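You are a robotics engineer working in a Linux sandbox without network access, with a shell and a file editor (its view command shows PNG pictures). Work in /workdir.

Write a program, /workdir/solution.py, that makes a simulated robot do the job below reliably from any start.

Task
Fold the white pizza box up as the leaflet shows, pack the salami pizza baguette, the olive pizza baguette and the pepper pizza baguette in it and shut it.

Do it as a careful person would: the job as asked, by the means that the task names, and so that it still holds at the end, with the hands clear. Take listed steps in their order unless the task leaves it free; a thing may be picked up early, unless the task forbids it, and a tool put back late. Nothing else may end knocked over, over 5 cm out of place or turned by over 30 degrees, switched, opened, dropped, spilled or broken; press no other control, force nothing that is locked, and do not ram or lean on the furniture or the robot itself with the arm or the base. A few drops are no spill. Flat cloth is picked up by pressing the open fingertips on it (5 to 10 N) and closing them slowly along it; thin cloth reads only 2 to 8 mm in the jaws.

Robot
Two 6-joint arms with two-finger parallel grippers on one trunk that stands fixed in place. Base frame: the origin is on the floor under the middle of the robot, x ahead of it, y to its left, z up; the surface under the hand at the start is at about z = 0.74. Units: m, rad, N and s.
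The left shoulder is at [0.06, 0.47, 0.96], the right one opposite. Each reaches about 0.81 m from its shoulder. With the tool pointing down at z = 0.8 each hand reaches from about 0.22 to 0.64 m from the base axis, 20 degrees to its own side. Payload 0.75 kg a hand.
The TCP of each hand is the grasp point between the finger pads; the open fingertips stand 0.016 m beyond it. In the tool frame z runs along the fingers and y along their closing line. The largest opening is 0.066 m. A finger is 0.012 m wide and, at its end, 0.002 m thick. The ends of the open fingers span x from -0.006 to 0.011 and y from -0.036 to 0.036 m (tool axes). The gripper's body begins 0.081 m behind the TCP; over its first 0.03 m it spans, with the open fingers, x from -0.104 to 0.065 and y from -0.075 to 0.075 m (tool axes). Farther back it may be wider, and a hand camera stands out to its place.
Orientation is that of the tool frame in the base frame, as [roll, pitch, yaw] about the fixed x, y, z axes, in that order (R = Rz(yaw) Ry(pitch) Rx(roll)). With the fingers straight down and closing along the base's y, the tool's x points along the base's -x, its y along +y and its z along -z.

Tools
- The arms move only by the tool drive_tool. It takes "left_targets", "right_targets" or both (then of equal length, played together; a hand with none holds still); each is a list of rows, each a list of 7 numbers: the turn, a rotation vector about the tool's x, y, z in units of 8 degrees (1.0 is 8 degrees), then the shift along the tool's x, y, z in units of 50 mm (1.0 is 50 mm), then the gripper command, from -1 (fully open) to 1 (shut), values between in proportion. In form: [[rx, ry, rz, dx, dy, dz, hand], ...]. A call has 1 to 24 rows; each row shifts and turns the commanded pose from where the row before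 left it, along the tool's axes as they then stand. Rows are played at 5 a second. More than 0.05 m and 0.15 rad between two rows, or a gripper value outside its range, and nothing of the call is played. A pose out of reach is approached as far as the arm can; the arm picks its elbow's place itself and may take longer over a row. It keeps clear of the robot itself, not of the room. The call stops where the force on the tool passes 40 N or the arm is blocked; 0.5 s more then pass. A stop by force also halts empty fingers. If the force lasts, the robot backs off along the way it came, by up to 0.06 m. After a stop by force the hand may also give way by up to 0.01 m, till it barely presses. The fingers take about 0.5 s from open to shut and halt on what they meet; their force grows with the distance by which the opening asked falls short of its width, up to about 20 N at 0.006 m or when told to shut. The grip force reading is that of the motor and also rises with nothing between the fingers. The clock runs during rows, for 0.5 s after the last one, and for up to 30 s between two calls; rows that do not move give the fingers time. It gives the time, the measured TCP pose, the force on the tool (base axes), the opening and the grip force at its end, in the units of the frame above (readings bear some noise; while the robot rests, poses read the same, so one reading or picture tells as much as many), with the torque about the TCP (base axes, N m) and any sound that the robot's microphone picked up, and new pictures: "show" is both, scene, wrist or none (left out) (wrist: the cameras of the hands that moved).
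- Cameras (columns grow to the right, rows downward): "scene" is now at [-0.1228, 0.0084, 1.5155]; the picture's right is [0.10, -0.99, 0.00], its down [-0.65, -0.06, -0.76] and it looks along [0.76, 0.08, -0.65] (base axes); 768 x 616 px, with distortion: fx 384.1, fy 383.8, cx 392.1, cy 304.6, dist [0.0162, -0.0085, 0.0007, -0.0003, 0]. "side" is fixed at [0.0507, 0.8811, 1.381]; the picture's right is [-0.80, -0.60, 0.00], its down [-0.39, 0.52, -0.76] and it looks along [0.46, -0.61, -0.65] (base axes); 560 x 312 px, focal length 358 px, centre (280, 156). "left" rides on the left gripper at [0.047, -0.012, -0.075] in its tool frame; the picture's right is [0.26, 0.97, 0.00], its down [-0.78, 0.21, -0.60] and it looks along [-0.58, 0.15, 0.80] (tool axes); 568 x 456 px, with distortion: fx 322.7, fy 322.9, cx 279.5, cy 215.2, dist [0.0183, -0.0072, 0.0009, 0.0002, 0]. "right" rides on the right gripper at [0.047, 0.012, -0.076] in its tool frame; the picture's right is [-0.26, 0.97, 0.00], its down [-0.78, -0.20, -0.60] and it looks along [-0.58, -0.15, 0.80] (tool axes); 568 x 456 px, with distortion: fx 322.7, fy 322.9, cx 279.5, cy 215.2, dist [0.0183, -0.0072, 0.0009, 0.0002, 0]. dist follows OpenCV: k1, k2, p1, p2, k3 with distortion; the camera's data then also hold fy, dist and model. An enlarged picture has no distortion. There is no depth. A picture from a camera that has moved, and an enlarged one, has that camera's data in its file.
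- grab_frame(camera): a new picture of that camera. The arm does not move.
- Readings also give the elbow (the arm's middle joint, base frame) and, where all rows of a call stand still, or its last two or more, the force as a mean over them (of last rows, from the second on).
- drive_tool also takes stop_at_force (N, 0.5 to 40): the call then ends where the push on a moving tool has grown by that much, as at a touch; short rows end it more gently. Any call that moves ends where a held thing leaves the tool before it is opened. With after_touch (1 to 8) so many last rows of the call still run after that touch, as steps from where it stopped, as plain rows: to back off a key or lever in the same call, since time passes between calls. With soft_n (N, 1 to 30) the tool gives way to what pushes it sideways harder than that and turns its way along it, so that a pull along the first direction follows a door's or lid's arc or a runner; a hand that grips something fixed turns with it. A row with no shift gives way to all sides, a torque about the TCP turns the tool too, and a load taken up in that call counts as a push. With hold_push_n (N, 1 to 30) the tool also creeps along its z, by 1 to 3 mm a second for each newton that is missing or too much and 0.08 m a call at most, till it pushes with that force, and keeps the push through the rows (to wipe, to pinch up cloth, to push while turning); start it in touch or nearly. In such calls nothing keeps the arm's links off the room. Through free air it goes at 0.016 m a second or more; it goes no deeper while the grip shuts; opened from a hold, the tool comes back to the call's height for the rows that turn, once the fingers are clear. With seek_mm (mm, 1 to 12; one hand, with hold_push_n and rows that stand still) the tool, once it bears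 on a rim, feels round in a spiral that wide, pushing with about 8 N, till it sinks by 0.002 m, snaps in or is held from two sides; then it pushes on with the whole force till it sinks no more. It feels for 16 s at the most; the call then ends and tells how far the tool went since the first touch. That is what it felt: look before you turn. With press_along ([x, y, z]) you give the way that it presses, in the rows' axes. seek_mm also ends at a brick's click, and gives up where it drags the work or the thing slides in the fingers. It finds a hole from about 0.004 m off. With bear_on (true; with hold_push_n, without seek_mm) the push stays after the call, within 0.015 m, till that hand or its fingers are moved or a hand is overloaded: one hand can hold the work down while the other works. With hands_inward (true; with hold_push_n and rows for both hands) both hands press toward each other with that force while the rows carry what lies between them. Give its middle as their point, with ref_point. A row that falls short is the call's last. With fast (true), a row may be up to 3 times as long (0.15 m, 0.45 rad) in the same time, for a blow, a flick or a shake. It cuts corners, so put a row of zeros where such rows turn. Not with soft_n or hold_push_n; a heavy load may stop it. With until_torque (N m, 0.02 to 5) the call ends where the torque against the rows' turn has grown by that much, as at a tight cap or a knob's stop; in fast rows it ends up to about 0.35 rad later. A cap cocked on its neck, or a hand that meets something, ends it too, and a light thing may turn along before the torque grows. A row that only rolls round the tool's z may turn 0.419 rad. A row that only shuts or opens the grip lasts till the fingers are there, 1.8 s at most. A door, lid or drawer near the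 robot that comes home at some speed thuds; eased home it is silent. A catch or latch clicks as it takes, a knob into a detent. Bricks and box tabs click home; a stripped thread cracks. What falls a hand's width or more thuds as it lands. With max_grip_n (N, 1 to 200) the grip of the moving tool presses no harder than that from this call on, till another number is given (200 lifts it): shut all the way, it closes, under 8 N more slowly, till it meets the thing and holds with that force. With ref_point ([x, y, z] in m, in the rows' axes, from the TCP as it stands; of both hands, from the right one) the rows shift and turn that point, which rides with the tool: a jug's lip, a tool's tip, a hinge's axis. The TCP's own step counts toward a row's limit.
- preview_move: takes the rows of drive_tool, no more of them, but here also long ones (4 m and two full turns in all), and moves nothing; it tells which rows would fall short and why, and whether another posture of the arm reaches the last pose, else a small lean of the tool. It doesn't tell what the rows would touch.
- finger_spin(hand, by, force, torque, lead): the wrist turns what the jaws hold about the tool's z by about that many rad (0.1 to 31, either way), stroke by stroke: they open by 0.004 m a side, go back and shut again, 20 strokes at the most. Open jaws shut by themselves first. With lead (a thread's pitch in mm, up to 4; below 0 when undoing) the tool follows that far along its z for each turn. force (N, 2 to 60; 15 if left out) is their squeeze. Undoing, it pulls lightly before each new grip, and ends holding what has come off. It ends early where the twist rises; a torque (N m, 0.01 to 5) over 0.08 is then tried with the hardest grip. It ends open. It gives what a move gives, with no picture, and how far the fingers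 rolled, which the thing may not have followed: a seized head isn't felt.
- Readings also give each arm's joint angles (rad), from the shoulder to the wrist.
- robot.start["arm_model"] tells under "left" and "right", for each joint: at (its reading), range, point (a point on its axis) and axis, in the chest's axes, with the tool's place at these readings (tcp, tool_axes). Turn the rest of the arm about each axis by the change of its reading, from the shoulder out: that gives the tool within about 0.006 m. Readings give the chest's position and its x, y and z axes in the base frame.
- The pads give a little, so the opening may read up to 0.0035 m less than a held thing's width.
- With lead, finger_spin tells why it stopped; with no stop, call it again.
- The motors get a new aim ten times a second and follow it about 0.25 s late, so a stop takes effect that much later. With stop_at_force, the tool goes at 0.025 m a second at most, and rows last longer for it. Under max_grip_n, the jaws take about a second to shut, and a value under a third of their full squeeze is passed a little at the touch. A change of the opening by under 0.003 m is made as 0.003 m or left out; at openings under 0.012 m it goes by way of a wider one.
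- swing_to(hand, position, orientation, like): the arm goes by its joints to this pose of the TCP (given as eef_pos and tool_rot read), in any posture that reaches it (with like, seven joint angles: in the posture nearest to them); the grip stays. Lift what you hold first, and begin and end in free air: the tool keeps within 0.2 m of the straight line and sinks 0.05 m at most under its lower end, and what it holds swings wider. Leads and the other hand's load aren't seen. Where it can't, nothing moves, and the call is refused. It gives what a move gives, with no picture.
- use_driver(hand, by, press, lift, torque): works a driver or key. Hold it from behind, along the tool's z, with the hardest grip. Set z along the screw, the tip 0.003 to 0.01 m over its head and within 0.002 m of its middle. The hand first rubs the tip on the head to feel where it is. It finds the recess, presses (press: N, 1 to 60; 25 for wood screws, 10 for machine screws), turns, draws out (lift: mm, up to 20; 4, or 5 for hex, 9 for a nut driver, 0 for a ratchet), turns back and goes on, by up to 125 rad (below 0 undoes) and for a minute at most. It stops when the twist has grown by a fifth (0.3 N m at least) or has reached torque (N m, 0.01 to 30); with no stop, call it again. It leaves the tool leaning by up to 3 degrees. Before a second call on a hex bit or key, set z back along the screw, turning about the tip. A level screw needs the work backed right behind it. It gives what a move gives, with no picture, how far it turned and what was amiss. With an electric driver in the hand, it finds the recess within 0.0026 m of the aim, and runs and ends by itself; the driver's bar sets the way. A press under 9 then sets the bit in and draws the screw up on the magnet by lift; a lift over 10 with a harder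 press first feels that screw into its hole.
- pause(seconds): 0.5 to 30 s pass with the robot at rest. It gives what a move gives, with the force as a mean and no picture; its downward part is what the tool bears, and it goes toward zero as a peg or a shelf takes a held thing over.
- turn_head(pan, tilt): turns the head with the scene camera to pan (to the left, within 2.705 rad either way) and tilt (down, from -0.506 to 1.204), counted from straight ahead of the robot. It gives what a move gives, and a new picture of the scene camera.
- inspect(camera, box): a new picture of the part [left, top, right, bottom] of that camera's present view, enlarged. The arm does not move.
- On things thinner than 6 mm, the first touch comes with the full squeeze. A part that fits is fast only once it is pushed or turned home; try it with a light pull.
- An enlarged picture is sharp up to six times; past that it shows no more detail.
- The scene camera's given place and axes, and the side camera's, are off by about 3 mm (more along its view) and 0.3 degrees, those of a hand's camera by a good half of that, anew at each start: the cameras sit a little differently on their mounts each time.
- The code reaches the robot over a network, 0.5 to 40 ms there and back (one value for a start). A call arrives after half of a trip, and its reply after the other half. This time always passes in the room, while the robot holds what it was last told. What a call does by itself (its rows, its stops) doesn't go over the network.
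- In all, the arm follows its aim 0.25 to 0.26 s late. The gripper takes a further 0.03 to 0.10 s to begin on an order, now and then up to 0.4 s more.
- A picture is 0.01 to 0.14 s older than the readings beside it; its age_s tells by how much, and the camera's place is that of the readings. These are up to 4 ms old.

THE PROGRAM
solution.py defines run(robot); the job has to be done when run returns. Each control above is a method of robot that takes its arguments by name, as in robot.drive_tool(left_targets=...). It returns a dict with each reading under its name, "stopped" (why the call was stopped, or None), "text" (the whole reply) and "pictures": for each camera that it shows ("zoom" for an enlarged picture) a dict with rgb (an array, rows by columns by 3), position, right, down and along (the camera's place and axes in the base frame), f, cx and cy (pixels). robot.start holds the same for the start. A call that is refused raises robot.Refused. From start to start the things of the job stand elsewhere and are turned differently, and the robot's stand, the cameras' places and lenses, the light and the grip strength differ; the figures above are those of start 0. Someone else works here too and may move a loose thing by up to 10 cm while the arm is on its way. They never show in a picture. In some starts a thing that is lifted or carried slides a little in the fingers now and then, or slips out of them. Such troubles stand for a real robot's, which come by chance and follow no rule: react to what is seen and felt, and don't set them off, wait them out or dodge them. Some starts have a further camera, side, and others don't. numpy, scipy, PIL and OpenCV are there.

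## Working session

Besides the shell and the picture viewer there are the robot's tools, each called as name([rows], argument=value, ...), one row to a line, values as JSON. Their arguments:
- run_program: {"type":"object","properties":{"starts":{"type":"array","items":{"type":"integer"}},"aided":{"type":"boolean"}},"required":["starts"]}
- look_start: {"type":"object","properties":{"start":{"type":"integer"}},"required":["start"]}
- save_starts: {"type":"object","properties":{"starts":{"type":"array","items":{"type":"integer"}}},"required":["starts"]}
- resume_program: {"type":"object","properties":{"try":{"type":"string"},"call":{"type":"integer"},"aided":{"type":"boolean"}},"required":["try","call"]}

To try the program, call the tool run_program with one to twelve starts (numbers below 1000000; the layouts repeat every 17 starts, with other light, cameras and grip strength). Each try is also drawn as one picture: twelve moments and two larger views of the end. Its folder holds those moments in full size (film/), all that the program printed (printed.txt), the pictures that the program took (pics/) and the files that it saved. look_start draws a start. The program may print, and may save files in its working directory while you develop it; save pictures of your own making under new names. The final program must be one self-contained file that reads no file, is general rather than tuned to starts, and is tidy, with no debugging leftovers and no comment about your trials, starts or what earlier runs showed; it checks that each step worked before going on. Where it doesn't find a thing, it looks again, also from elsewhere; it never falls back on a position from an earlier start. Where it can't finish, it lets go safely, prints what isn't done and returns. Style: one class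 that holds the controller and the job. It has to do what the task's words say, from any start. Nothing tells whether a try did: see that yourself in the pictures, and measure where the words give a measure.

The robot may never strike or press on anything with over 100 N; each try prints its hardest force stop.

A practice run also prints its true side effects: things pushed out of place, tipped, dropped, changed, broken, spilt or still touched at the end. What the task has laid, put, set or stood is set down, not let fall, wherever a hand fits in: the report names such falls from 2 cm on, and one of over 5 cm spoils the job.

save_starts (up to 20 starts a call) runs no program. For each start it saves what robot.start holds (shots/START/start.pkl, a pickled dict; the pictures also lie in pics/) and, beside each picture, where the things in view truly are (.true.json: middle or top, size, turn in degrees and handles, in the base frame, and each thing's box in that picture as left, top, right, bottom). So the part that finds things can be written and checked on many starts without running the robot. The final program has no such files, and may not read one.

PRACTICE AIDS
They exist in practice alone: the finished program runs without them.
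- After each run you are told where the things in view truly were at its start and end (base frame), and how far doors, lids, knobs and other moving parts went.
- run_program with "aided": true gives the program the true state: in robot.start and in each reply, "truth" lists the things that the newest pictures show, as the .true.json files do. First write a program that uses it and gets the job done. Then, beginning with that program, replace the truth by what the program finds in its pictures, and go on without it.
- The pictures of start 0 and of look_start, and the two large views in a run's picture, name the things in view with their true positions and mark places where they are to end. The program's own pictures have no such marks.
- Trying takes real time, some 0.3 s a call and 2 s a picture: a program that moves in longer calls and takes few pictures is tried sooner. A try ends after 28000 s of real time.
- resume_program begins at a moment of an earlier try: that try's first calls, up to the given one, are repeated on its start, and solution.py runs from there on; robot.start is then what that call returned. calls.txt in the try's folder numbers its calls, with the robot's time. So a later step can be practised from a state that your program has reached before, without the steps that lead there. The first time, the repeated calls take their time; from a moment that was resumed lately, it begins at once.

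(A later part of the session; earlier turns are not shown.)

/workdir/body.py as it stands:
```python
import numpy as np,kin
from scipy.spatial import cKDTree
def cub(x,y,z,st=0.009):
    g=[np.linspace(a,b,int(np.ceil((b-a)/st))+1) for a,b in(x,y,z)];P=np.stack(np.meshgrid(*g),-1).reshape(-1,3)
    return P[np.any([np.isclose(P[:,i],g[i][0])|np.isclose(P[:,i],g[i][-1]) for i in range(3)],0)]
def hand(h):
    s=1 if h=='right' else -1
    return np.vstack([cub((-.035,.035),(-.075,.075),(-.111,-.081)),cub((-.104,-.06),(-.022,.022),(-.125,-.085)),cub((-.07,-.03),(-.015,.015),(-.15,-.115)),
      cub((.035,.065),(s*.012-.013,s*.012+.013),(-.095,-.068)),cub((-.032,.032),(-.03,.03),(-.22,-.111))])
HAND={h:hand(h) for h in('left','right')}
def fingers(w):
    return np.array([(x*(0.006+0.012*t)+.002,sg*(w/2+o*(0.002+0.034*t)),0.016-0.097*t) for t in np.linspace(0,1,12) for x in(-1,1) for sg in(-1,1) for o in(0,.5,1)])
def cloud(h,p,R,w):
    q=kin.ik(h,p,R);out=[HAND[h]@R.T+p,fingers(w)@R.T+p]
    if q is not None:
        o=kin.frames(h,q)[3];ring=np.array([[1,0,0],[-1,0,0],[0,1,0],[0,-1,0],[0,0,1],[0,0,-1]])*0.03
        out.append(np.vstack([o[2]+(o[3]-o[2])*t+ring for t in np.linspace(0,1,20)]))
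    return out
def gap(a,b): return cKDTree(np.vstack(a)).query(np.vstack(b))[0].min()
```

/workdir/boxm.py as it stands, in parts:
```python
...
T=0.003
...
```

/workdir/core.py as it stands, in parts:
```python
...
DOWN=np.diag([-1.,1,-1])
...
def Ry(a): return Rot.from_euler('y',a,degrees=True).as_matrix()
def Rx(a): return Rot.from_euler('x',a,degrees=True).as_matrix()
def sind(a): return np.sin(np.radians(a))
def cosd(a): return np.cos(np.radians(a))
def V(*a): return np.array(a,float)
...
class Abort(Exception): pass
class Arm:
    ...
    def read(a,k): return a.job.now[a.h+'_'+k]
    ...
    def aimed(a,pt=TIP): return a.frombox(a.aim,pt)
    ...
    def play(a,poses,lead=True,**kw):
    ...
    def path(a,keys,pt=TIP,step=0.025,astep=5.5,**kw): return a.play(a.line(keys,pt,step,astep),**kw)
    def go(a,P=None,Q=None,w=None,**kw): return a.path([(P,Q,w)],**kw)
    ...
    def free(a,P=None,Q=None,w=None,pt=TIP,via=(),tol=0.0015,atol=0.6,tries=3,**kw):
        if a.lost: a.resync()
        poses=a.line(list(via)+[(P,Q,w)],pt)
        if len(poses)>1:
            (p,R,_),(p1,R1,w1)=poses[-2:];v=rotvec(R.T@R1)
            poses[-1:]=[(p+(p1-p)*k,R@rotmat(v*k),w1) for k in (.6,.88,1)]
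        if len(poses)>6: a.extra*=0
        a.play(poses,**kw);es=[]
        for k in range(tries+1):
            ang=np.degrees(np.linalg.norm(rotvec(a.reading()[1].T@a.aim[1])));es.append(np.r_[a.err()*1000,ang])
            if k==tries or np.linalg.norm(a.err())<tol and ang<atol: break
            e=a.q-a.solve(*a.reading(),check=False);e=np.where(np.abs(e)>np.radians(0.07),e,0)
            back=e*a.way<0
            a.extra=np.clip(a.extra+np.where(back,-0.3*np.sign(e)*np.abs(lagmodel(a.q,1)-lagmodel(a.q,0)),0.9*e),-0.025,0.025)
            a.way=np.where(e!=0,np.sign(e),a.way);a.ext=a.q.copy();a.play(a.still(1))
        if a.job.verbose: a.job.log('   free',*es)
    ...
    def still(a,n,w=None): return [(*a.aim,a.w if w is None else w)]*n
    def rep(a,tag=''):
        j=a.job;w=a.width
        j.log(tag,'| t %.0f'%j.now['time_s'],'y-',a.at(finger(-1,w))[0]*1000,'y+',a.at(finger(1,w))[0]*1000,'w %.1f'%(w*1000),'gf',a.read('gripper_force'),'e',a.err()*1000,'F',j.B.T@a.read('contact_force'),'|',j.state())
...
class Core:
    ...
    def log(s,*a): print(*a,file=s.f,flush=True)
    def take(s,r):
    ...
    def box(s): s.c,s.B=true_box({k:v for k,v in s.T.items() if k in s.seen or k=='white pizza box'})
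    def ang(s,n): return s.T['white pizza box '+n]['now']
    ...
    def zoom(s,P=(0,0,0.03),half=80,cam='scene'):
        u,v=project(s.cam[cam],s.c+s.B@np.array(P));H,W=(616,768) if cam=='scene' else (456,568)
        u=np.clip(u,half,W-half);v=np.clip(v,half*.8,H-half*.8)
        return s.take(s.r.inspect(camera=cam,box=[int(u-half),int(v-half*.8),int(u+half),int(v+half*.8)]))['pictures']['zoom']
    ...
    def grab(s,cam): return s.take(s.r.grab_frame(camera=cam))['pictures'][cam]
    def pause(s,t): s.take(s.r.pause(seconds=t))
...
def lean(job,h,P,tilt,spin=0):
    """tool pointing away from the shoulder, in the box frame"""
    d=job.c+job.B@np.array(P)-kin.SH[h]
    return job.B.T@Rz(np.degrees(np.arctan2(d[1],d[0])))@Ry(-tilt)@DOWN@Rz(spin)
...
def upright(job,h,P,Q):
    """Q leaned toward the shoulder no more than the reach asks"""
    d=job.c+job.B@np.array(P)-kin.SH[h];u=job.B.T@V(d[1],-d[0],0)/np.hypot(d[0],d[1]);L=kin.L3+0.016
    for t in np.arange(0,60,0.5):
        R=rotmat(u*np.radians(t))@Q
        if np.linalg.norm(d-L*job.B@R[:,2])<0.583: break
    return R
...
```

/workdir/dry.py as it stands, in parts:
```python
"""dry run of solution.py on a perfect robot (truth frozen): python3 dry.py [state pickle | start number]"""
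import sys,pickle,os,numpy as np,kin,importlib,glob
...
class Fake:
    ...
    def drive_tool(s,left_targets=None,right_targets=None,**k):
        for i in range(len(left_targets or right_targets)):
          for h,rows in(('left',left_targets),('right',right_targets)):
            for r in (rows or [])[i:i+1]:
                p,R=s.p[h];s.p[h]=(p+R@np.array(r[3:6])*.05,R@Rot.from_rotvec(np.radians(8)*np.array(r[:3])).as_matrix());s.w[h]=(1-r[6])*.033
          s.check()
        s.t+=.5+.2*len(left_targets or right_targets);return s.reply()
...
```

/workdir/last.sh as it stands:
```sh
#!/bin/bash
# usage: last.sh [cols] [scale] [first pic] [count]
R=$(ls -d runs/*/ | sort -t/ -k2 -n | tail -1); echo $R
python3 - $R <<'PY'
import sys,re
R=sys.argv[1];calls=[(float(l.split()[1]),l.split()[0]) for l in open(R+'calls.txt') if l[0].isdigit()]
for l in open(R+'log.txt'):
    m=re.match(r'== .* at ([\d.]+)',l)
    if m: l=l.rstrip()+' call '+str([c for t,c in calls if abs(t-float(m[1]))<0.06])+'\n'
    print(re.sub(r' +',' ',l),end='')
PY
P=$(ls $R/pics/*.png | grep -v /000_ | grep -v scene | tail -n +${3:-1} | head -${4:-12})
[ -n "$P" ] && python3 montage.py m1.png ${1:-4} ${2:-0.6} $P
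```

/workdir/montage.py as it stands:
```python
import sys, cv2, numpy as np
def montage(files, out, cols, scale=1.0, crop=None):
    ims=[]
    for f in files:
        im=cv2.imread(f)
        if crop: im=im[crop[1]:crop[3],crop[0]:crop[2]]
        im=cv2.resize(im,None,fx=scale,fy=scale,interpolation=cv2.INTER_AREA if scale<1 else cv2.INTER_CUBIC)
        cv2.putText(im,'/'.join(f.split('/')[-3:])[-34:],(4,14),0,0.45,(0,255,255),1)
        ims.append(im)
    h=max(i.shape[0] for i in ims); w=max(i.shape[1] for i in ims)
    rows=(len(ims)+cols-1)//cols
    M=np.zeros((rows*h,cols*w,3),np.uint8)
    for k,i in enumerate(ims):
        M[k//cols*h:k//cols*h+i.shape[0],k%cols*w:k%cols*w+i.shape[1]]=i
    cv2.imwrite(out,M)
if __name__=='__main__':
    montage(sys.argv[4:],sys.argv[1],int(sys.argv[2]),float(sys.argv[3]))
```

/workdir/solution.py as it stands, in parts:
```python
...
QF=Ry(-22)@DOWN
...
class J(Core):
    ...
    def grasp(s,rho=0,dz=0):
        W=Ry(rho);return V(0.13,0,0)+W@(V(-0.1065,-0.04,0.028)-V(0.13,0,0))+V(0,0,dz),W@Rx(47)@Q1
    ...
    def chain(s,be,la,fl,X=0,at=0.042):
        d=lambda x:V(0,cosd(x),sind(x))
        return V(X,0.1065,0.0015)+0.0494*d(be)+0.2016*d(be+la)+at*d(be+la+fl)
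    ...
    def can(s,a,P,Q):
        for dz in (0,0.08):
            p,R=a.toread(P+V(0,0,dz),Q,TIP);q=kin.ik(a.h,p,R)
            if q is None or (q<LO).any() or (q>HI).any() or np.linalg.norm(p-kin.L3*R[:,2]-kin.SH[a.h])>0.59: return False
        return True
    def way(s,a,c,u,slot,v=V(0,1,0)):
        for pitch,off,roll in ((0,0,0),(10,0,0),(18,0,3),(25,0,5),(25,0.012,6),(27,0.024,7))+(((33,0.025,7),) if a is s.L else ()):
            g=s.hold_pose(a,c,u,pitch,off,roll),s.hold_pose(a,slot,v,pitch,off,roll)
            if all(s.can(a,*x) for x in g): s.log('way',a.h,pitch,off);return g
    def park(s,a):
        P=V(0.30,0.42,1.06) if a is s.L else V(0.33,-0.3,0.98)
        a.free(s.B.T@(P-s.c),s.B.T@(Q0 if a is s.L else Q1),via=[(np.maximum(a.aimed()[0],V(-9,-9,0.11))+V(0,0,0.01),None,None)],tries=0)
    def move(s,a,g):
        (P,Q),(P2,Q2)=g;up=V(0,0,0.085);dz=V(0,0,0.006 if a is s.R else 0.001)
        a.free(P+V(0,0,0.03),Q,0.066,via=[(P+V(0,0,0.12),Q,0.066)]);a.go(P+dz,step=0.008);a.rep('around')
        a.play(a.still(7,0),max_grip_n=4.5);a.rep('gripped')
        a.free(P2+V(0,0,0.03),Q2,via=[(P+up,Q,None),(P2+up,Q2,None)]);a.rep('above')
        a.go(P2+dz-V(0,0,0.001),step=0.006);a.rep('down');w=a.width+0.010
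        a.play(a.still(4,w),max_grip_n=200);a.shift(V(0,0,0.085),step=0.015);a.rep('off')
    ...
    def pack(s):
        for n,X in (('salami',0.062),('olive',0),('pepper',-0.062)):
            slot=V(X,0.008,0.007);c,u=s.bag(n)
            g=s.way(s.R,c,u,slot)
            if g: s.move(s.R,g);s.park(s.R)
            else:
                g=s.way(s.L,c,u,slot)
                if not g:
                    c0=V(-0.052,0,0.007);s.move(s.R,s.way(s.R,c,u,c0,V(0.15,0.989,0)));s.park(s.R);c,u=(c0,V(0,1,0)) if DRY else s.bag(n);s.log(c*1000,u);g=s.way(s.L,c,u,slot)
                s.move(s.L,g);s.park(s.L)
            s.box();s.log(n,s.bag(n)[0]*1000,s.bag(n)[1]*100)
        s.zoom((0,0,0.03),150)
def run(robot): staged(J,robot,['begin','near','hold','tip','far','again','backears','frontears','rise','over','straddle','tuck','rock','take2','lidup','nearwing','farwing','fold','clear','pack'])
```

resume_program(try="052_start2", call=261, aided=true)

```text
start 2: the program ran to its end; ended at 790 s after 71 calls; force stops 0; side effects: baking tray was pushed out of place; picture: runs/055_start2/film.png
truly, at the start (base frame, m): white pizza box middle [0.461, 0.281, 0.741], turned -3.0 degrees; salami pizza baguette middle [0.536, -0.107, 0.754], turned 87.0 degrees; white pizza box inside top [0.461, 0.283, 0.743], turned -3.0 degrees; olive pizza baguette middle [0.456, -0.097, 0.754], turned 85.0 degrees; pepper pizza baguette middle [0.377, -0.086, 0.754], turned 83.0 degrees; white pizza box left side middle [0.33, 0.287, 0.741], turned to 0.0 degrees (shut 90.0, open 0.0); white pizza box front wall middle [0.455, 0.15, 0.741], turned to -0.0 degrees (shut 90.0, open 0.0); white pizza box left front ear middle [0.324, 0.155, 0.741], turned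 to -0.0 degrees (shut 90.0, open 0.0); white pizza box wall top middle [0.454, 0.122, 0.741], turned to -0.0 degrees (shut 90.0, open 0.0); white pizza box left back ear middle [0.336, 0.418, 0.741], turned to 0.0 degrees (shut 90.0, open 0.0); white pizza box back wall middle [0.467, 0.412, 0.741], turned to 0.0 degrees (shut 90.0, open 0.0); baking tray middle [0.456, -0.097, 0.746], turned 85.0 degrees; white pizza box inner wall middle [0.453, 0.095, 0.741], turned to 0.0 degrees (shut 90.0, open 0.0); white pizza box right side middle [0.592, 0.275, 0.741], turned to 0.0 degrees (shut 90.0, open 0.0); white pizza box right front ear middle [0.586, 0.143, 0.741], turned to -0.0 degrees (shut 90.0, open 0.0); white pizza box right back ear middle [0.598, 0.406, 0.741], turned to 0.0 degrees (shut 90.0, open 0.0)
truly, at the end (base frame, m): white pizza box middle [0.491, 0.233, 0.741], turned -24.0 degrees; salami pizza baguette middle [0.548, 0.22, 0.753], turned 67.0 degrees; white pizza box inside top [0.491, 0.235, 0.743], turned -24.0 degrees; olive pizza baguette middle [0.468, 0.169, 0.783], turned 59.0 degrees; pepper pizza baguette middle [0.375, 0.063, 0.754], turned 74.0 degrees; white pizza box left lid wing middle [0.479, 0.464, 0.858], turned to 80.2 degrees (shut 90.0, open 0.0); blue t-shirt middle [0.49, -0.395, 0.779], its own corners (two of the hem, then the upper outer ends) [[0.409, -0.39, 0.746], [0.485, -0.372, 0.745], [0.506, -0.493, 0.745], [0.429, -0.322, 0.747]], the middle of its top edge [0.582, -0.448, 0.746], 17% lying open; white tub middle [0.481, -0.405, 0.777], turned -90.0 degrees; white pizza box lid flap middle [0.604, 0.484, 0.932], turned to 80.0 degrees (shut 90.0, open 0.0); white pizza box left back ear middle [0.461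, 0.36, 0.766], turned to 89.2 degrees (shut 90.0, open 0.0); white pizza box left side middle [0.393, 0.277, 0.766], turned to 89.2 degrees (shut 90.0, open 0.0); white pizza box lid middle [0.58, 0.431, 0.842], turned to 12.2 degrees (shut 90.0, open 0.0); white pizza box left front ear middle [0.377, 0.171, 0.766], turned to 89.6 degrees (shut 90.0, open 0.0); white pizza box back wall middle [0.543, 0.349, 0.755], turned to 34.1 degrees (shut 90.0, open 0.0); baking tray middle [0.436, 0.029, 0.746], turned 66.0 degrees; white pizza box wall top middle [0.448, 0.139, 0.791], turned to 89.5 degrees (shut 90.0, open 0.0)
truly, parts that move: white pizza box left side turns from 90 (shut) to 0 (open) degrees: 0 at the start, 0 to 89.2 on the way, 89.2 at the end; white pizza box front wall turns from 90 (shut) to 0 (open) degrees: -0 at the start, -0 to 89.4 on the way, 89.4 at the end; white pizza box left front ear turns from 90 (shut) to 0 (open) degrees: -0 at the start, -0 to 89.6 on the way, 89.6 at the end; white pizza box wall top turns from 90 (shut) to 0 (open) degrees: -0 at the start, -0 to 89.5 on the way, 89.5 at the end; white pizza box left back ear turns from 90 (shut) to 0 (open) degrees: 0 at the start, 0 to 89.4 on the way, 89.2 at the end; white pizza box back wall turns from 90 (shut) to 0 (open) degrees: 0 at the start, 0 to 39.2 on the way, 34.1 at the end; white pizza box inner wall turns from 90 (shut) to 0 (open) degrees: 0 at the start, 0 to 89.9 on the way, 89.6 at the end; white pizza box right side turns from 90 (shut) to 0 (open) degrees: 0 at the start, 0 to 89.2 on the way, 89.1 at the end
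```

```bash
cd /workdir && ./last.sh 2 0.8 | sed -E 's/(LS|RS|LF|RF|LB|RB|FW|WT|IW) [0-9]+ ?//g' | cut -c1-200
```

```text
runs/055_start2/
resume (0.05999999999999339, '/workdir/runs/052_start2/state_623.1_0.5172_0.0974.pkl')
pinched | t 635 y- [ 18.7 301.1 185.5] y+ [ 18.7 302.4 184. ] w 2.0 gf 23.0 e [-1.3 -0.1 -1.2] F [ 5.9 1.9 -0.5] | box 0 -0 1 y6 t0 BW 36 LID 9 RW 85 FL -2
bent | t 640 y- [ 22.9 249.5 222.9] y+ [ 22.8 251.6 223.4] w 2.2 gf 23.1 e [ 2.9 -3.6 6. ] F [-6.6 3.7 -3.3] | box 1 -0 3 y5 t1 BW 39 LID 17 RW 85 FL 44
bent | t 642 y- [ 25.3 236.8 213. ] y+ [ 25.2 237.8 214.9] w 2.1 gf 22.5 e [ 5.3 -5.2 6.6] F [-6.9 7.8 1. ] | box 1 -1 2 y5 t0 LID 18 LW 80 RW 85 FL 95
bent | t 645 y- [ 24.9 237.3 197. ] y+ [ 24.9 236.7 199. ] w 2.1 gf 22.4 e [ 4.9 -4.9 4.5] F [ 1.3 -5. 0.8] | box 2 -1 2 y5 t0 LID 18 LW 80 RW 85 FL 141
held | t 665 y- [ 24.3 237.4 196.2] y+ [ 24.2 236.8 198.2] w 2.1 gf 22.9 e [ 4.2 -4.8 3.7] F [-1.4 -1.5 1.9] | box 1 -0 2 y5 t0 LID 22 LW 80 RW 85 FL 141
let go | t 672 y- [ 7.1 199. 237.6] y+ [ 6.7 220. 259. ] w 30.0 gf 0.1 e [ 5.6 -2.3 4.7] F [-0.4 1.1 -5.2] | box 1 -0 2 y5 t0 BW 39 LID 15 LW 80 FL 80
== fold done at 672.2 call ['277', '278']
== clear done at 684.4 call ['282']
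way right 25 0.012
around | t 692 y- [ 102.9 -266.1 17.3] y+ [ 38.1 -256.5 10.6] w 65.9 gf 0.0 e [-0.3 -0.7 -0.1] F [-0.3 -0.5 4.7] | box -0 -0 1 y5 t0 LID 14 LW 80 FL 80
gripped | t 695 y- [ 94.6 -264.1 15. ] y+ [ 45.4 -256.9 9.9] w 50.0 gf 4.4 e [-0.8 0.1 -1.5] F [-1.3 -2. 5.6] | box -0 -0 1 y5 t0 LID 14 LW 80 FL 80
above | t 702 y- [-30.2 -16.7 33.8] y+ [-79.3 -9.7 28.6] w 49.8 gf 4.6 e [-0.9 -1.3 -5.8] F [-0.1 0.4 -4. ] | box -0 -0 1 y5 t0 BW 37 FL 80
down | t 704 y- [-28.6 -16.7 13.5] y+ [-77.6 -9.3 8.4] w 49.8 gf 4.7 e [ 0.7 -1.1 -1.1] F [ -9.2 -14.7 8.1] | box -8 0 1 y4 t0 BW 36 FL 80
off | t 707 y- [-24.8 -18.7 90.1] y+ [-83.8 -10.2 84.1] w 59.9 gf 0.1 e [-0.5 -2.6 -9.9] F [ 0.7 -0.2 -6.1] | box -13 -1 1 y3 t0 BW 36 LW 80 FL 80
[-57.5 -1.4 8. ] [0.1 1. 0. ]
way left 0 0
around | t 719 y- [-89.5 2.7 7.5] y+ [-26.4 -6.4 7.6] w 63.8 gf 0.2 e [-0.5 -0.4 -1.5] F [ 2. -1.5 2.3] | box -13 -1 1 y3 t0 BW 36 LW 80
gripped | t 722 y- [-82.9 2.1 6.9] y+ [-33.8 -5. 6.9] w 49.6 gf 3.7 e [-0.9 -0. -2.1] F [ 0.7 -0.4 4.9] | box -13 -1 1 y3 t0 BW 36 LW 80
above | t 727 y- [36.3 7.9 34.9] y+ [85.9 7.6 34.7] w 49.6 gf 4.4 e [-0.9 -0.3 -2.2] F [-3.8 3. -5.2] | box -9 0 1 y2 t0 BW 35 LID 13 RW 85
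down | t 729 y- [35.4 9. 6. ] y+ [85.1 8.7 6.2] w 49.7 gf 3.9 e [-1.7 0.8 -0.9] F [-2.4 2.2 9.4] | box 2 -2 1 y3 t0 BW 34 LID 13 RW 85
off | t 733 y- [31.8 8. 86.9] y+ [91.4 8. 86.7] w 59.6 gf 0.1 e [-0.4 -0. -5.2] F [-2.1 1.5 -5.2] | box 8 -3 1 y4 t0 BW 34 LID 13 RW 85
salami [58.3 12.1 8. ] [ -1.7 100. 0. ]
way left 33 0.025
around | t 747 y- [ -35. -199.8 8.5] y+ [ 29.3 -209.7 17.2] w 65.7 gf 0.1 e [ 2. -0.6 3.8] F [-6.2 7.8 4.6] | box 0 0 1 y4 t0 
gripped | t 750 y- [ -24.2 -202.8 8.6] y+ [ 18. -209.4 14.2] w 43.1 gf 2.7 e [ 1.7 -2. 2.4] F [-7. 8.5 4.8] | box 0 0 1 y4 t0 
 text: stopped in row 13 (left hand): the held thing left the tool; the commanded pose is now the measured one
above | t 754 y- [-8.3 4.9 95.7] y+ [ 7.6 4.6 97.8] w 16.0 gf 0.1 e [-0. 0. -0.] F [-2.1 0.4 -1.3] | box 0 0 1 y4 t0 BW 34 LID 13 RW 85
down | t 758 y- [ 1.1 32.6 7.9] y+ [ 1.1 32.6 7.9] w 0.0 gf 0.1 e [ 1.1 -0.4 0.9] F [ 1.7 -1.6 2.3] | box 0 0 1 y4 t0 BW 34 LID 13 RW 85
off | t 761 y- [-2.5 34.9 90.7] y+ [ 7.3 34.7 92. ] w 9.9 gf 0.1 e [ 2.4 1.8 -0.6] F [-1.9 0.2 -6.2] | box -5 1 1 y4 t0 BW 34 LID 12 RW 85
olive [ 6. -68.5 8. ] [13.9 99. 0. ]
way right 27 0.024
around | t 773 y- [ -53.5 -243.5 19.8] y+ [-117.7 -231.1 11.4] w 65.9 gf 0.1 e [1.4 0.9 1.6] F [-5.3 -2.8 4.2] | box -0 0 1 y4 t0 LID 12 LW 80 FL 80
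gripped | t 776 y- [ -62.7 -242.4 17.8] y+ [-104.8 -233.8 12.1] w 43.3 gf 3.1 e [3.2 0.1 1. ] F [-6.8 -4.3 5. ] | box -0 0 1 y4 t0 LID 12 LW 80 FL 80
 text: stopped in row 16 (right hand): the held thing left the tool; the commanded pose is now the measured one
above | t 781 y- [-59.4 -20. 34.5] y+ [-71.3 -20. 33.2] w 12.0 gf 0.1 e [ 0. 0. -0.] F [ 3. 4.8 -0.9] | box 53 97 1 y-24 t0 BW 34 LW 80
down | t 782 y- [-59.3 -12. 26.1] y+ [-59.9 -12. 26.1] w 0.6 gf 0.1 e [ 2.4 4. 14.1] F [ -9. -13. 6.8] | box 53 97 1 y-24 t0 BW 34 LW 80
off | t 785 y- [-56.7 -17.4 98.7] y+ [-67.2 -17.4 97.6] w 10.6 gf 0.1 e [ 0. -1.4 1.2] F [ 0.4 0.3 -5.8] | box 53 97 1 y-24 t0 BW 34 LW 80
pepper [ -35.5 -202.5 8. ] [-14.3 99. 0. ]
== pack done at 790.0 call ['331', '332']
```

View /workdir/m1.png

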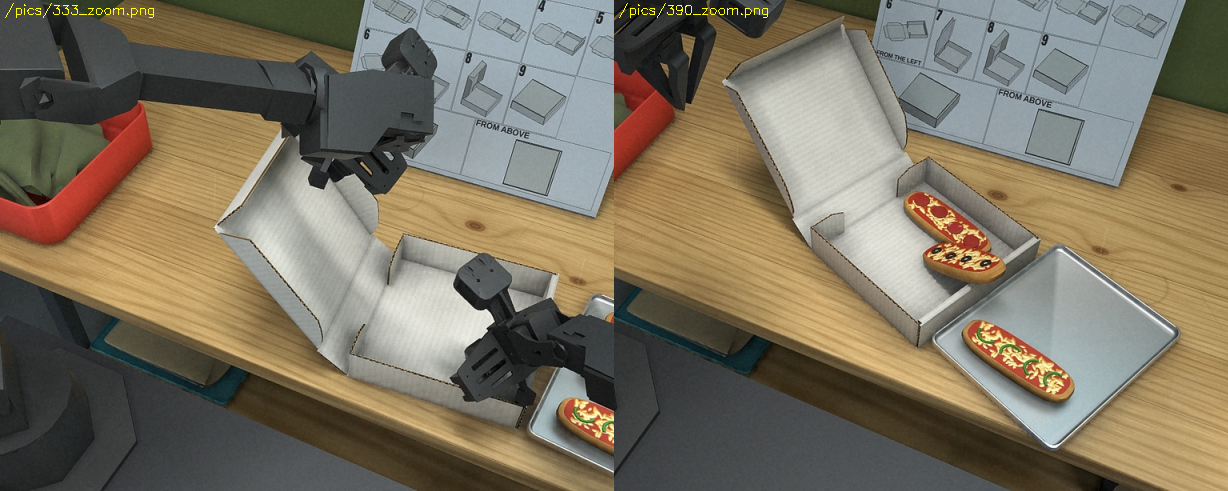

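```bash
cd /workdir
python3 - <<'E'
s=open('solution.py').read()
s=s.replace("((0,0,0),(10,0,0),(18,0,3),(25,0,5),(25,0.012,6),(27,0.024,7))+(((33,0.025,7),) if a is s.L else ())","((0,0,0),(10,0,0),(18,0,3),(25,0,4),(27,0.010,5))")
s=s.replace("0.006 if a is s.R else 0.001","0.001 if a is s.R else -0.002").replace("w=a.width+0.010","w=a.width+0.008")
s=s.replace("(('salami',0.062),('olive',0),('pepper',-0.062))","(('salami',0.055),('olive',0),('pepper',-0.054))").replace("c0=V(-0.052,0,0.007)","c0=V(-0.045,-0.005,0.007)").replace("a.rep('gripped')","a.rep('gripped')\n        if a.width<0.047 and not DRY: raise Abort('grip')")
s=s.replace(">0.59: return",">0.598: return")
s=s.replace("if not g:\n                    c0","if not g and X<-0.05: g=s.way(s.R,c,u,V(X,-0.005,0.007),V(0.05,0.999,0));s.move(s.R,g);s.park(s.R);continue\n                if not g:\n                    c0")
open('solution.py','w').write(s)
s=open('core.py').read()
s=s.replace("a.play(poses,**kw);es=[]","es=[]\n        if not a.play(poses,**kw): raise Abort('stopped')")
open('core.py','w').write(s)
E
python3 dry.py 055:684.4; grep way /tmp/dry/log.txt
```

```text
['pack']
right [ 30.  -6.  38.  -0.  29. -80.] [ 57.  65. 109.  36.  77. -33.]
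left [ 12. -21.  34.  -0.  28. -77.] [ 57.  64. 112.  22.  93. -38.]
pack/move/tray -23;
way right 27 0.01
way left 0 0
way right 27 0.01
way left 0 0
way left 18 0
```

```bash
cd /workdir && python3 - <<'E'
s=open('solution.py').read()
i=s.index("def run(robot)")
s=s[:i]+'''    def onlid(s,be,la,r,off=0.005,X=0):
        A=be+la;P=s.chain(be,la,0,X,r-0.2016)+off*V(0,sind(A),-cosd(A))
        return P,upright(s,'left',P,Rx(min(A-42,68)-90)@Ry(-15)@DOWN),0
    def lower(s):
        a=s.L;b=s.R;s.box();be,la=s.ang('back wall'),s.ang('lid')
        P,Q=s.grasp(0,0.004);b.free(P+V(0,0,0.04),Q,0.024,via=[(P+V(0,-0.03,0.08),Q,0.024)]);b.go(P,step=0.01)
        b.play(b.still(1,0.013)+b.still(3,0));b.rep('pinched')
        P,Q,_=s.onlid(be,la,0.09,0.02);a.free(P,Q,0,via=[((0,0.38,0.28),Rx(-50)@QF,0),((0,0.37,0.16),Q,0),(P+V(0,0.07,0),Q,0)]);a.rep('behind')
        for k0 in (0,0.5):
            a.path([s.onlid(be+(90-be)*k,la+(25-la)*k,0.09) for k in k0+np.arange(1,7)/12]);a.rep('pushed')
        a.path([s.onlid(90,t,0.09) for t in (29,33,37)]);a.rep('pushed');s.zoom((0,0.05,0.08),130)
        b.play(b.still(2,0.024));b.path([(b.aimed()[0]+V(0,-0.04,0.045),None,None),(b.aimed()[0]+V(0,-0.11,0.07),None,None)]);b.rep('off')
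        P=V(-0.02,-0.13,0.062);b.free(P,lean(s,'right',P,50),0)
        for t0 in (37,47,57):
            a.path([s.onlid(90,t,0.09) for t in (t0+3,t0+7,t0+10)]);a.rep('pushed')
        s.zoom((0,0.0,0.05),110)
        a.path([s.onlid(90,t,0.09) for t in (70,73,76,79)]);a.rep('pushed');s.zoom((0,0.0,0.05),110)
'''+s[i:]
s=s.replace("'pack']","'pack','lower']")
open('solution.py','w').write(s)
E
python3 dry.py 055:684.4
```

```text
ABORT out of reach right [425.6  -5.9 814.4] [  51.6   37.9   98.6  174.7    6.4 -175.2]
['pack']
right [  30.   -6.   38.   -0.    7. -165.] [ 57.  65. 109. 163.  77. -33.]
left [-40. -21.  34.  -0.  28. -79.] [ 57.  64. 133.  96.  93.  32.]
pack/move/tray -23; lower/tray 17;
```

```bash
cd /workdir && sed -i "s/b.free(P,lean(s,'right',P,50),0)/b.free(P,Rx(40)@Q1,0)/" solution.py && python3 dry.py 055:684.4
```

```text
['pack', 'lower']
right [  30.   -6.   38.   -0.   29. -107.] [ 57.  65. 109.  71.  77. -33.]
left [-40. -21.  34.  -0.  23. -79.] [ 57.  64. 133.  96.  93.  36.]
pack/move/tray -23; lower/tray 17;
```

resume_program(try="055_start2", call=282, aided=true)

```text
start 2: the program ran to its end; ended at 749 s after 31 calls; force stops 0; side effects: baguette olive is still touched; picture: runs/056_start2/film.png
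truly, at the start (base frame, m): white pizza box middle [0.461, 0.281, 0.741], turned -3.0 degrees; salami pizza baguette middle [0.536, -0.107, 0.754], turned 87.0 degrees; white pizza box inside top [0.461, 0.283, 0.743], turned -3.0 degrees; olive pizza baguette middle [0.456, -0.097, 0.754], turned 85.0 degrees; pepper pizza baguette middle [0.377, -0.086, 0.754], turned 83.0 degrees; white pizza box left side middle [0.33, 0.287, 0.741], turned to 0.0 degrees (shut 90.0, open 0.0); white pizza box front wall middle [0.455, 0.15, 0.741], turned to -0.0 degrees (shut 90.0, open 0.0); white pizza box left front ear middle [0.324, 0.155, 0.741], turned to -0.0 degrees (shut 90.0, open 0.0); white pizza box wall top middle [0.454, 0.122, 0.741], turned to -0.0 degrees (shut 90.0, open 0.0); white pizza box left back ear middle [0.336, 0.418, 0.741], turned to 0.0 degrees (shut 90.0, open 0.0); white pizza box back wall middle [0.467, 0.412, 0.741], turned to 0.0 degrees (shut 90.0, open 0.0); baking tray middle [0.456, -0.097, 0.746], turned 85.0 degrees; white pizza box inner wall middle [0.453, 0.095, 0.741], turned to 0.0 degrees (shut 90.0, open 0.0); white pizza box right side middle [0.592, 0.275, 0.741], turned to 0.0 degrees (shut 90.0, open 0.0); white pizza box right front ear middle [0.586, 0.143, 0.741], turned to -0.0 degrees (shut 90.0, open 0.0); white pizza box right back ear middle [0.598, 0.406, 0.741], turned to 0.0 degrees (shut 90.0, open 0.0)
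truly, at the end (base frame, m): white pizza box middle [0.441, 0.133, 0.741], turned 5.0 degrees; salami pizza baguette middle [0.497, 0.149, 0.753], turned 95.0 degrees; white pizza box inside top [0.441, 0.135, 0.743], turned 5.0 degrees; olive pizza baguette middle [0.459, -0.096, 0.754], turned 86.0 degrees; pepper pizza baguette middle [0.379, -0.085, 0.754], turned 83.0 degrees; baking tray middle [0.459, -0.095, 0.746], turned 85.0 degrees; white pizza box front wall middle [0.45, 0.027, 0.766], turned to 89.4 degrees (shut 90.0, open 0.0); white pizza box wall top middle [0.45, 0.03, 0.791], turned to 89.5 degrees (shut 90.0, open 0.0); white pizza box inner wall middle [0.45, 0.034, 0.767], turned to 89.6 degrees (shut 90.0, open 0.0); white pizza box left front ear middle [0.373, 0.024, 0.766], turned to 89.6 degrees (shut 90.0, open 0.0); white pizza box lid flap middle [0.419, 0.396, 0.942], turned to 80.0 degrees (shut 90.0, open 0.0); white pizza box left lid wing middle [0.32, 0.322, 0.863], turned to 80.3 degrees (shut 90.0, open 0.0); white pizza box left side middle [0.335, 0.124, 0.766], turned to 89.2 degrees (shut 90.0, open 0.0); white pizza box right side middle [0.548, 0.142, 0.766], turned to 89.1 degrees (shut 90.0, open 0.0); white pizza box lid middle [0.424, 0.344, 0.848], turned to 13.6 degrees (shut 90.0, open 0.0); blue t-shirt middle [0.49, -0.395, 0.779], its own corners (two of the hem, then the upper outer ends) [[0.409, -0.39, 0.746], [0.485, -0.372, 0.745], [0.506, -0.493, 0.745], [0.429, -0.322, 0.747]], the middle of its top edge [0.582, -0.448, 0.746], 17% lying open
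truly, parts that move: white pizza box left side turns from 90 (shut) to 0 (open) degrees: 0 at the start, 0 to 89.2 on the way, 89.2 at the end; white pizza box front wall turns from 90 (shut) to 0 (open) degrees: -0 at the start, -0 to 89.4 on the way, 89.4 at the end; white pizza box left front ear turns from 90 (shut) to 0 (open) degrees: -0 at the start, -0 to 89.6 on the way, 89.6 at the end; white pizza box wall top turns from 90 (shut) to 0 (open) degrees: -0 at the start, -0 to 89.5 on the way, 89.5 at the end; white pizza box left back ear turns from 90 (shut) to 0 (open) degrees: 0 at the start, 0 to 89.4 on the way, 89.3 at the end; white pizza box back wall turns from 90 (shut) to 0 (open) degrees: 0 at the start, 0 to 39.2 on the way, 36.4 at the end; white pizza box inner wall turns from 90 (shut) to 0 (open) degrees: 0 at the start, 0 to 89.9 on the way, 89.6 at the end; white pizza box right side turns from 90 (shut) to 0 (open) degrees: 0 at the start, 0 to 89.2 on the way, 89.1 at the end
ABORT grip
```

```bash
cd /workdir && ./last.sh 2 0.8 | sed -E 's/(LF|RF|FW|WT|IW) [0-9]+ ?//g' | cut -c1-200
```

```text
runs/056_start2/
resume (0.029999999999996696, '/workdir/runs/055_start2/state_684.4_0.3016_-0.2989.pkl')
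way right 27 0.01
around | t 692 y- [ 105.7 -260.9 17.3] y+ [ 40.8 -251.5 11. ] w 65.9 gf 0.0 e [2.2 2.4 5.2] F [-11.4 -7.3 10.3] | box -0 -0 1 y5 t0 RS 89 LID 14 LW 80 FL 80
gripped | t 695 y- [ 99.4 -257.5 15.7] y+ [ 50.2 -250.5 10.5] w 50.0 gf 3.6 e [3.7 4.6 4.1] F [ 1.2 -0.6 7. ] | box -0 -0 1 y5 t0 RS 89 LID 14 LW 80 FL 80
above | t 702 y- [-22.4 -20.4 34.4] y+ [-71.5 -13. 30.2] w 49.8 gf 3.6 e [-0.5 -1.8 -4.7] F [ 9.2 11.1 -4. ] | box -0 -0 1 y5 t0 LS 89 RS 89 LB 89 RB 89 BW 37 FL 80
down | t 704 y- [-18.8 -19.2 13.4] y+ [-68.1 -11.7 8.9] w 50.1 gf 3.4 e [ 3.1 -0.6 4.1] F [-10.1 -13.8 8.4] | box -0 1 1 y5 t0 LS 89 RS 89 LB 89 RB 89 BW 37 FL 80
off | t 707 y- [-15.9 -23.3 87.4] y+ [-73.1 -14.5 82.3] w 58.1 gf 0.1 e [ 2. -4. -7.2] F [ 0.6 0.6 -5.7] | box -4 -1 1 y5 t0 LS 89 RS 89 LB 89 RB 89 BW 37 LW 80 FL 80
[-47.2 -10.4 8. ] [0.1 1. 0. ]
way left 0 0
around | t 720 y- [-79.9 -6.3 3.7] y+ [-16.7 -15.1 3.5] w 63.8 gf 0.0 e [-1.1 -0.3 -2.4] F [ 1.5 -1.5 3.3] | box -4 -1 1 y5 t0 LS 89 RS 89 LB 89 RB 89 BW 37 LW 80
gripped | t 723 y- [-70.8 -6.8 3.6] y+ [-23.4 -13.5 3.4] w 47.9 gf 6.1 e [ 0.1 0.3 -2.5] F [ 0.6 -0.9 5.8] | box -7 -1 1 y4 t0 LS 89 RS 89 LB 89 RB 89 BW 37 LID 14
above | t 727 y- [31.4 9.3 37.1] y+ [79.3 9.3 37.3] w 47.9 gf 5.4 e [0.4 1.3 0.2] F [-4.6 4.9 1.4] | box -7 -1 1 y4 t0 LS 89 RS 89 LB 89 RB 89 BW 37 LID 14 RW 85
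down | t 729 y- [29.1 10.4 3.2] y+ [77. 10.3 3.2] w 47.9 gf 5.8 e [-2. 2.3 -0.8] F [-5.1 4.7 5.6] | box -4 -1 1 y5 t0 LS 89 RS 89 LB 89 RB 89 BW 36 LID 14 RW 85
off | t 733 y- [25.7 9.2 87.7] y+ [81.6 9.1 87.8] w 55.9 gf 0.0 e [-1.4 1.2 -1.3] F [-1.3 2.1 -5.2] | box -1 -1 1 y5 t0 LS 89 RS 89 LB 89 RB 89 BW 36 LID 14 RW 85
salami [57. 11.1 8. ] [ -0. 100. 0.]
way right 27 0.01
around | t 745 y- [ 28.8 -244. 16.8] y+ [ -34.3 -232.8 10.9] w 64.3 gf 0.0 e [2.1 1. 4.8] F [-8.6 -7. 7.8] | box -0 0 1 y5 t0 LS 89 RS 89 LID 14 LW 80 FL 80
gripped | t 749 y- [ 21.1 -241.5 14.6] y+ [ -23. -233.9 10.3] w 44.9 gf 4.0 e [3.9 1.7 3.5] F [-5.6 -2.9 5.6] | box -0 0 1 y5 t0 LS 89 RS 89 LID 14 LW 80 FL 80
ABORT gripls: cannot access 'runs/056_start2//pics/*.png': No such file or directory
```

View /workdir/m1.png

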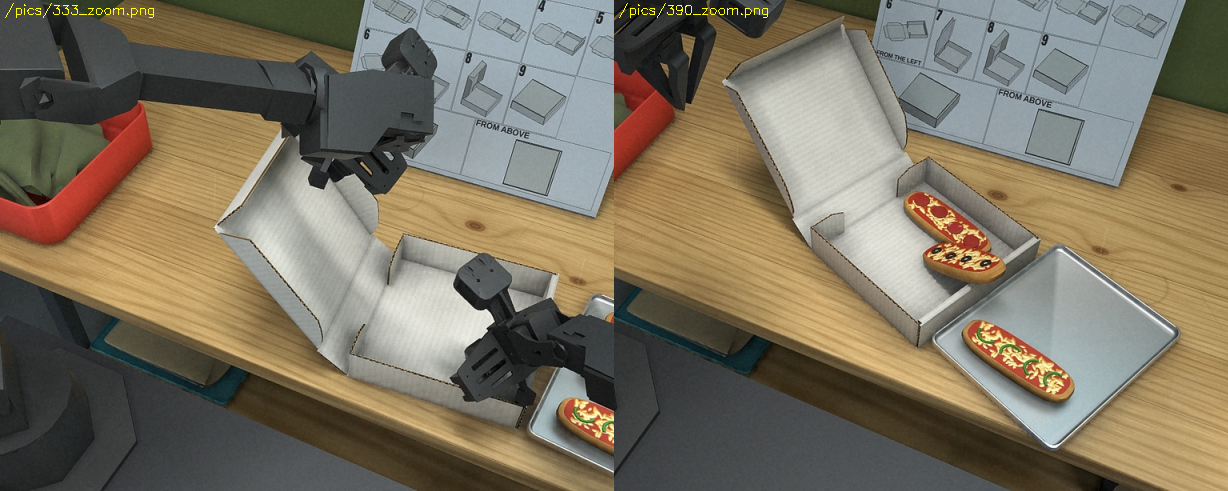

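```bash
cd /workdir && cp solution.py sol_main.py && tail -3 runs/056_start2/calls.txt && cat > solution.py <<'E'
import sys; sys.path.insert(0,'/workdir')
from core import *
def run(robot):
    j=Core(robot);j.box();b=j.R;b.w=0
    b.rep('start');j.grab('right');j.zoom((0,-0.23,0),60)
    j.pause(1);b.rep('wait')
    j.take(j.r.drive_tool(right_targets=[[0,0,0,0,0,-0.2,1]]*3,max_grip_n=4.5));b.rep('up');j.grab('right');j.zoom((0,-0.23,0.03),60);j.log(j.T['olive pizza baguette'])
    j.pause(3);b.rep('wait');j.log(j.T['olive pizza baguette'])
E
```

```text
311 743.8 s drive_tool
312 745.1 s drive_tool
313 748.7 s drive_tool
```

resume_program(try="056_start2", call=313, aided=true)

```text
start 2: the program crashed; ended at 749 s after 1 calls; force stops 0; side effects: baguette olive is still touched; picture: runs/057_start2/film.png
truly, at the start (base frame, m): white pizza box middle [0.461, 0.281, 0.741], turned -3.0 degrees; salami pizza baguette middle [0.536, -0.107, 0.754], turned 87.0 degrees; white pizza box inside top [0.461, 0.283, 0.743], turned -3.0 degrees; olive pizza baguette middle [0.456, -0.097, 0.754], turned 85.0 degrees; pepper pizza baguette middle [0.377, -0.086, 0.754], turned 83.0 degrees; white pizza box left side middle [0.33, 0.287, 0.741], turned to 0.0 degrees (shut 90.0, open 0.0); white pizza box front wall middle [0.455, 0.15, 0.741], turned to -0.0 degrees (shut 90.0, open 0.0); white pizza box left front ear middle [0.324, 0.155, 0.741], turned to -0.0 degrees (shut 90.0, open 0.0); white pizza box wall top middle [0.454, 0.122, 0.741], turned to -0.0 degrees (shut 90.0, open 0.0); white pizza box left back ear middle [0.336, 0.418, 0.741], turned to 0.0 degrees (shut 90.0, open 0.0); white pizza box back wall middle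 [0.467, 0.412, 0.741], turned to 0.0 degrees (shut 90.0, open 0.0); baking tray middle [0.456, -0.097, 0.746], turned 85.0 degrees; white pizza box inner wall middle [0.453, 0.095, 0.741], turned to 0.0 degrees (shut 90.0, open 0.0); white pizza box right side middle [0.592, 0.275, 0.741], turned to 0.0 degrees (shut 90.0, open 0.0); white pizza box right front ear middle [0.586, 0.143, 0.741], turned to -0.0 degrees (shut 90.0, open 0.0); white pizza box right back ear middle [0.598, 0.406, 0.741], turned to 0.0 degrees (shut 90.0, open 0.0)
truly, at the end (base frame, m): white pizza box middle [0.441, 0.133, 0.741], turned 5.0 degrees; salami pizza baguette middle [0.497, 0.149, 0.753], turned 95.0 degrees; white pizza box inside top [0.441, 0.135, 0.743], turned 5.0 degrees; olive pizza baguette middle [0.459, -0.096, 0.754], turned 86.0 degrees; pepper pizza baguette middle [0.379, -0.085, 0.754], turned 83.0 degrees; baking tray middle [0.459, -0.095, 0.746], turned 85.0 degrees; white pizza box front wall middle [0.45, 0.027, 0.766], turned to 89.4 degrees (shut 90.0, open 0.0); white pizza box wall top middle [0.45, 0.03, 0.791], turned to 89.5 degrees (shut 90.0, open 0.0); white pizza box inner wall middle [0.45, 0.034, 0.767], turned to 89.6 degrees (shut 90.0, open 0.0); white pizza box left front ear middle [0.373, 0.024, 0.766], turned to 89.6 degrees (shut 90.0, open 0.0); white pizza box lid flap middle [0.419, 0.396, 0.942], turned to 80.0 degrees (shut 90.0, open 0.0); white pizza box left lid wing middle [0.32, 0.322, 0.863], turned to 80.3 degrees (shut 90.0, open 0.0); white pizza box left side middle [0.335, 0.124, 0.766], turned to 89.2 degrees (shut 90.0, open 0.0); white pizza box right side middle [0.548, 0.142, 0.766], turned to 89.1 degrees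 (shut 90.0, open 0.0); white pizza box lid middle [0.424, 0.344, 0.848], turned to 13.6 degrees (shut 90.0, open 0.0); blue t-shirt middle [0.49, -0.395, 0.779], its own corners (two of the hem, then the upper outer ends) [[0.409, -0.39, 0.746], [0.485, -0.372, 0.745], [0.506, -0.493, 0.745], [0.429, -0.322, 0.747]], the middle of its top edge [0.582, -0.448, 0.746], 17% lying open
truly, parts that move: white pizza box left side turns from 90 (shut) to 0 (open) degrees: 0 at the start, 0 to 89.2 on the way, 89.2 at the end; white pizza box front wall turns from 90 (shut) to 0 (open) degrees: -0 at the start, -0 to 89.4 on the way, 89.4 at the end; white pizza box left front ear turns from 90 (shut) to 0 (open) degrees: -0 at the start, -0 to 89.6 on the way, 89.6 at the end; white pizza box wall top turns from 90 (shut) to 0 (open) degrees: -0 at the start, -0 to 89.5 on the way, 89.5 at the end; white pizza box left back ear turns from 90 (shut) to 0 (open) degrees: 0 at the start, 0 to 89.4 on the way, 89.3 at the end; white pizza box back wall turns from 90 (shut) to 0 (open) degrees: 0 at the start, 0 to 37.3 on the way, 36.4 at the end; white pizza box inner wall turns from 90 (shut) to 0 (open) degrees: 0 at the start, 0 to 89.6 on the way, 89.6 at the end; white pizza box right side turns from 90 (shut) to 0 (open) degrees: 0 at the start, 0 to 89.2 on the way, 89.1 at the end
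Traceback (most recent call last):
  File "solution.py", line 5, in run
    b.rep('start');j.grab('right');j.zoom((0,-0.23,0),60)
                                   ~~~~~~^^^^^^^^^^^^^^^^
  File "/workdir/core.py", line 149, in zoom
    u,v=project(s.cam[cam],s.c+s.B@np.array(P));H,W=(616,768) if cam=='scene' else (456,568)
                ~~~~~^^^^^
KeyError: 'scene'
```

```bash
cd /workdir && ./last.sh 2 0.9 | sed -E 's/(LF|RF|FW|WT|IW) [0-9]+ ?//g' | cut -c1-300
```

```text
runs/057_start2/
start | t 749 y- [ 21.9 -241.5 14.6] y+ [ -22.2 -234. 10.3] w 44.9 gf 4.4 e [-0. -0. 0.] F [-4.6 -3.4 4.5] | box -0 -0 1 y5 t0 LS 89 RS 89 LID 14 LW 80 FL 80
```

View /workdir/m1.png

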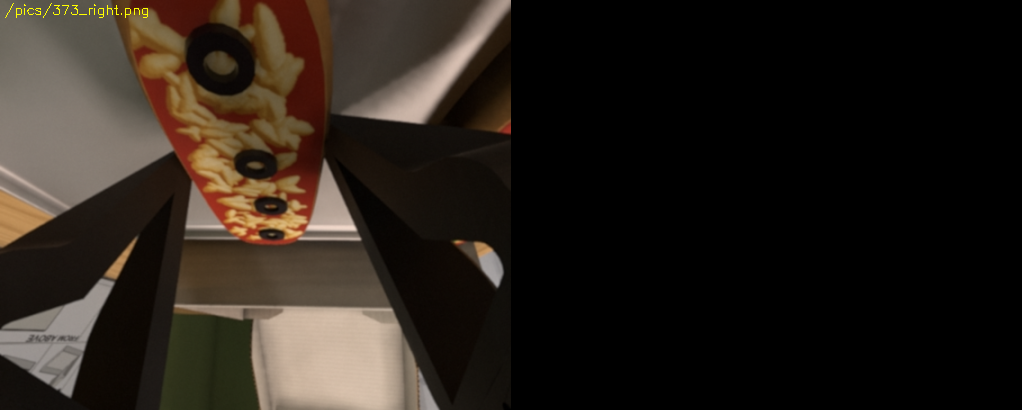

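```bash
cd /workdir && sed -i "s/b.rep('start');j.grab('right');/b.rep('start');j.grab('scene');/" solution.py
```

```text
(no output)
```

resume_program(try="056_start2", call=313, aided=true)

```text
start 2: the program ran to its end; ended at 755 s after 7 calls; force stops 0; side effects: baguette olive is still touched; picture: runs/058_start2/film.png
truly, at the start (base frame, m): white pizza box middle [0.461, 0.281, 0.741], turned -3.0 degrees; salami pizza baguette middle [0.536, -0.107, 0.754], turned 87.0 degrees; white pizza box inside top [0.461, 0.283, 0.743], turned -3.0 degrees; olive pizza baguette middle [0.456, -0.097, 0.754], turned 85.0 degrees; pepper pizza baguette middle [0.377, -0.086, 0.754], turned 83.0 degrees; white pizza box left side middle [0.33, 0.287, 0.741], turned to 0.0 degrees (shut 90.0, open 0.0); white pizza box front wall middle [0.455, 0.15, 0.741], turned to -0.0 degrees (shut 90.0, open 0.0); white pizza box left front ear middle [0.324, 0.155, 0.741], turned to -0.0 degrees (shut 90.0, open 0.0); white pizza box wall top middle [0.454, 0.122, 0.741], turned to -0.0 degrees (shut 90.0, open 0.0); white pizza box left back ear middle [0.336, 0.418, 0.741], turned to 0.0 degrees (shut 90.0, open 0.0); white pizza box back wall middle [0.467, 0.412, 0.741], turned to 0.0 degrees (shut 90.0, open 0.0); baking tray middle [0.456, -0.097, 0.746], turned 85.0 degrees; white pizza box inner wall middle [0.453, 0.095, 0.741], turned to 0.0 degrees (shut 90.0, open 0.0); white pizza box right side middle [0.592, 0.275, 0.741], turned to 0.0 degrees (shut 90.0, open 0.0); white pizza box right front ear middle [0.586, 0.143, 0.741], turned to -0.0 degrees (shut 90.0, open 0.0); white pizza box right back ear middle [0.598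, 0.406, 0.741], turned to 0.0 degrees (shut 90.0, open 0.0)
truly, at the end (base frame, m): white pizza box middle [0.441, 0.133, 0.741], turned 5.0 degrees; salami pizza baguette middle [0.497, 0.149, 0.753], turned 95.0 degrees; white pizza box inside top [0.441, 0.135, 0.743], turned 5.0 degrees; olive pizza baguette middle [0.45, -0.112, 0.759], turned 85.0 degrees; pepper pizza baguette middle [0.379, -0.085, 0.754], turned 83.0 degrees; baking tray middle [0.459, -0.095, 0.746], turned 85.0 degrees; white pizza box front wall middle [0.45, 0.027, 0.766], turned to 89.4 degrees (shut 90.0, open 0.0); white pizza box wall top middle [0.45, 0.03, 0.791], turned to 89.5 degrees (shut 90.0, open 0.0); white pizza box inner wall middle [0.45, 0.034, 0.767], turned to 89.6 degrees (shut 90.0, open 0.0); white pizza box left front ear middle [0.373, 0.024, 0.766], turned to 89.6 degrees (shut 90.0, open 0.0); white pizza box lid flap middle [0.419, 0.396, 0.942], turned to 80.0 degrees (shut 90.0, open 0.0); white pizza box left lid wing middle [0.32, 0.322, 0.863], turned to 80.3 degrees (shut 90.0, open 0.0); white pizza box lid middle [0.424, 0.344, 0.848], turned to 13.6 degrees (shut 90.0, open 0.0); white pizza box left side middle [0.335, 0.124, 0.766], turned to 89.2 degrees (shut 90.0, open 0.0); blue t-shirt middle [0.49, -0.395, 0.779], its own corners (two of the hem, then the upper outer ends) [[0.409, -0.39, 0.746], [0.485, -0.372, 0.745], [0.506, -0.493, 0.745], [0.429, -0.322, 0.747]], the middle of its top edge [0.582, -0.448, 0.746], 17% lying open; white pizza box right side middle [0.548, 0.142, 0.766], turned to 89.1 degrees (shut 90.0, open 0.0)
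truly, parts that move: white pizza box left side turns from 90 (shut) to 0 (open) degrees: 0 at the start, 0 to 89.2 on the way, 89.2 at the end; white pizza box front wall turns from 90 (shut) to 0 (open) degrees: -0 at the start, -0 to 89.4 on the way, 89.4 at the end; white pizza box left front ear turns from 90 (shut) to 0 (open) degrees: -0 at the start, -0 to 89.6 on the way, 89.6 at the end; white pizza box wall top turns from 90 (shut) to 0 (open) degrees: -0 at the start, -0 to 89.5 on the way, 89.5 at the end; white pizza box left back ear turns from 90 (shut) to 0 (open) degrees: 0 at the start, 0 to 0 on the way, 0 at the end; white pizza box back wall turns from 90 (shut) to 0 (open) degrees: 0 at the start, 0 to 0 on the way, 0 at the end; white pizza box inner wall turns from 90 (shut) to 0 (open) degrees: 0 at the start, 0 to 89.6 on the way, 89.6 at the end; white pizza box right side turns from 90 (shut) to 0 (open) degrees: 0 at the start, 0 to 89.1 on the way, 89.1 at the end
```

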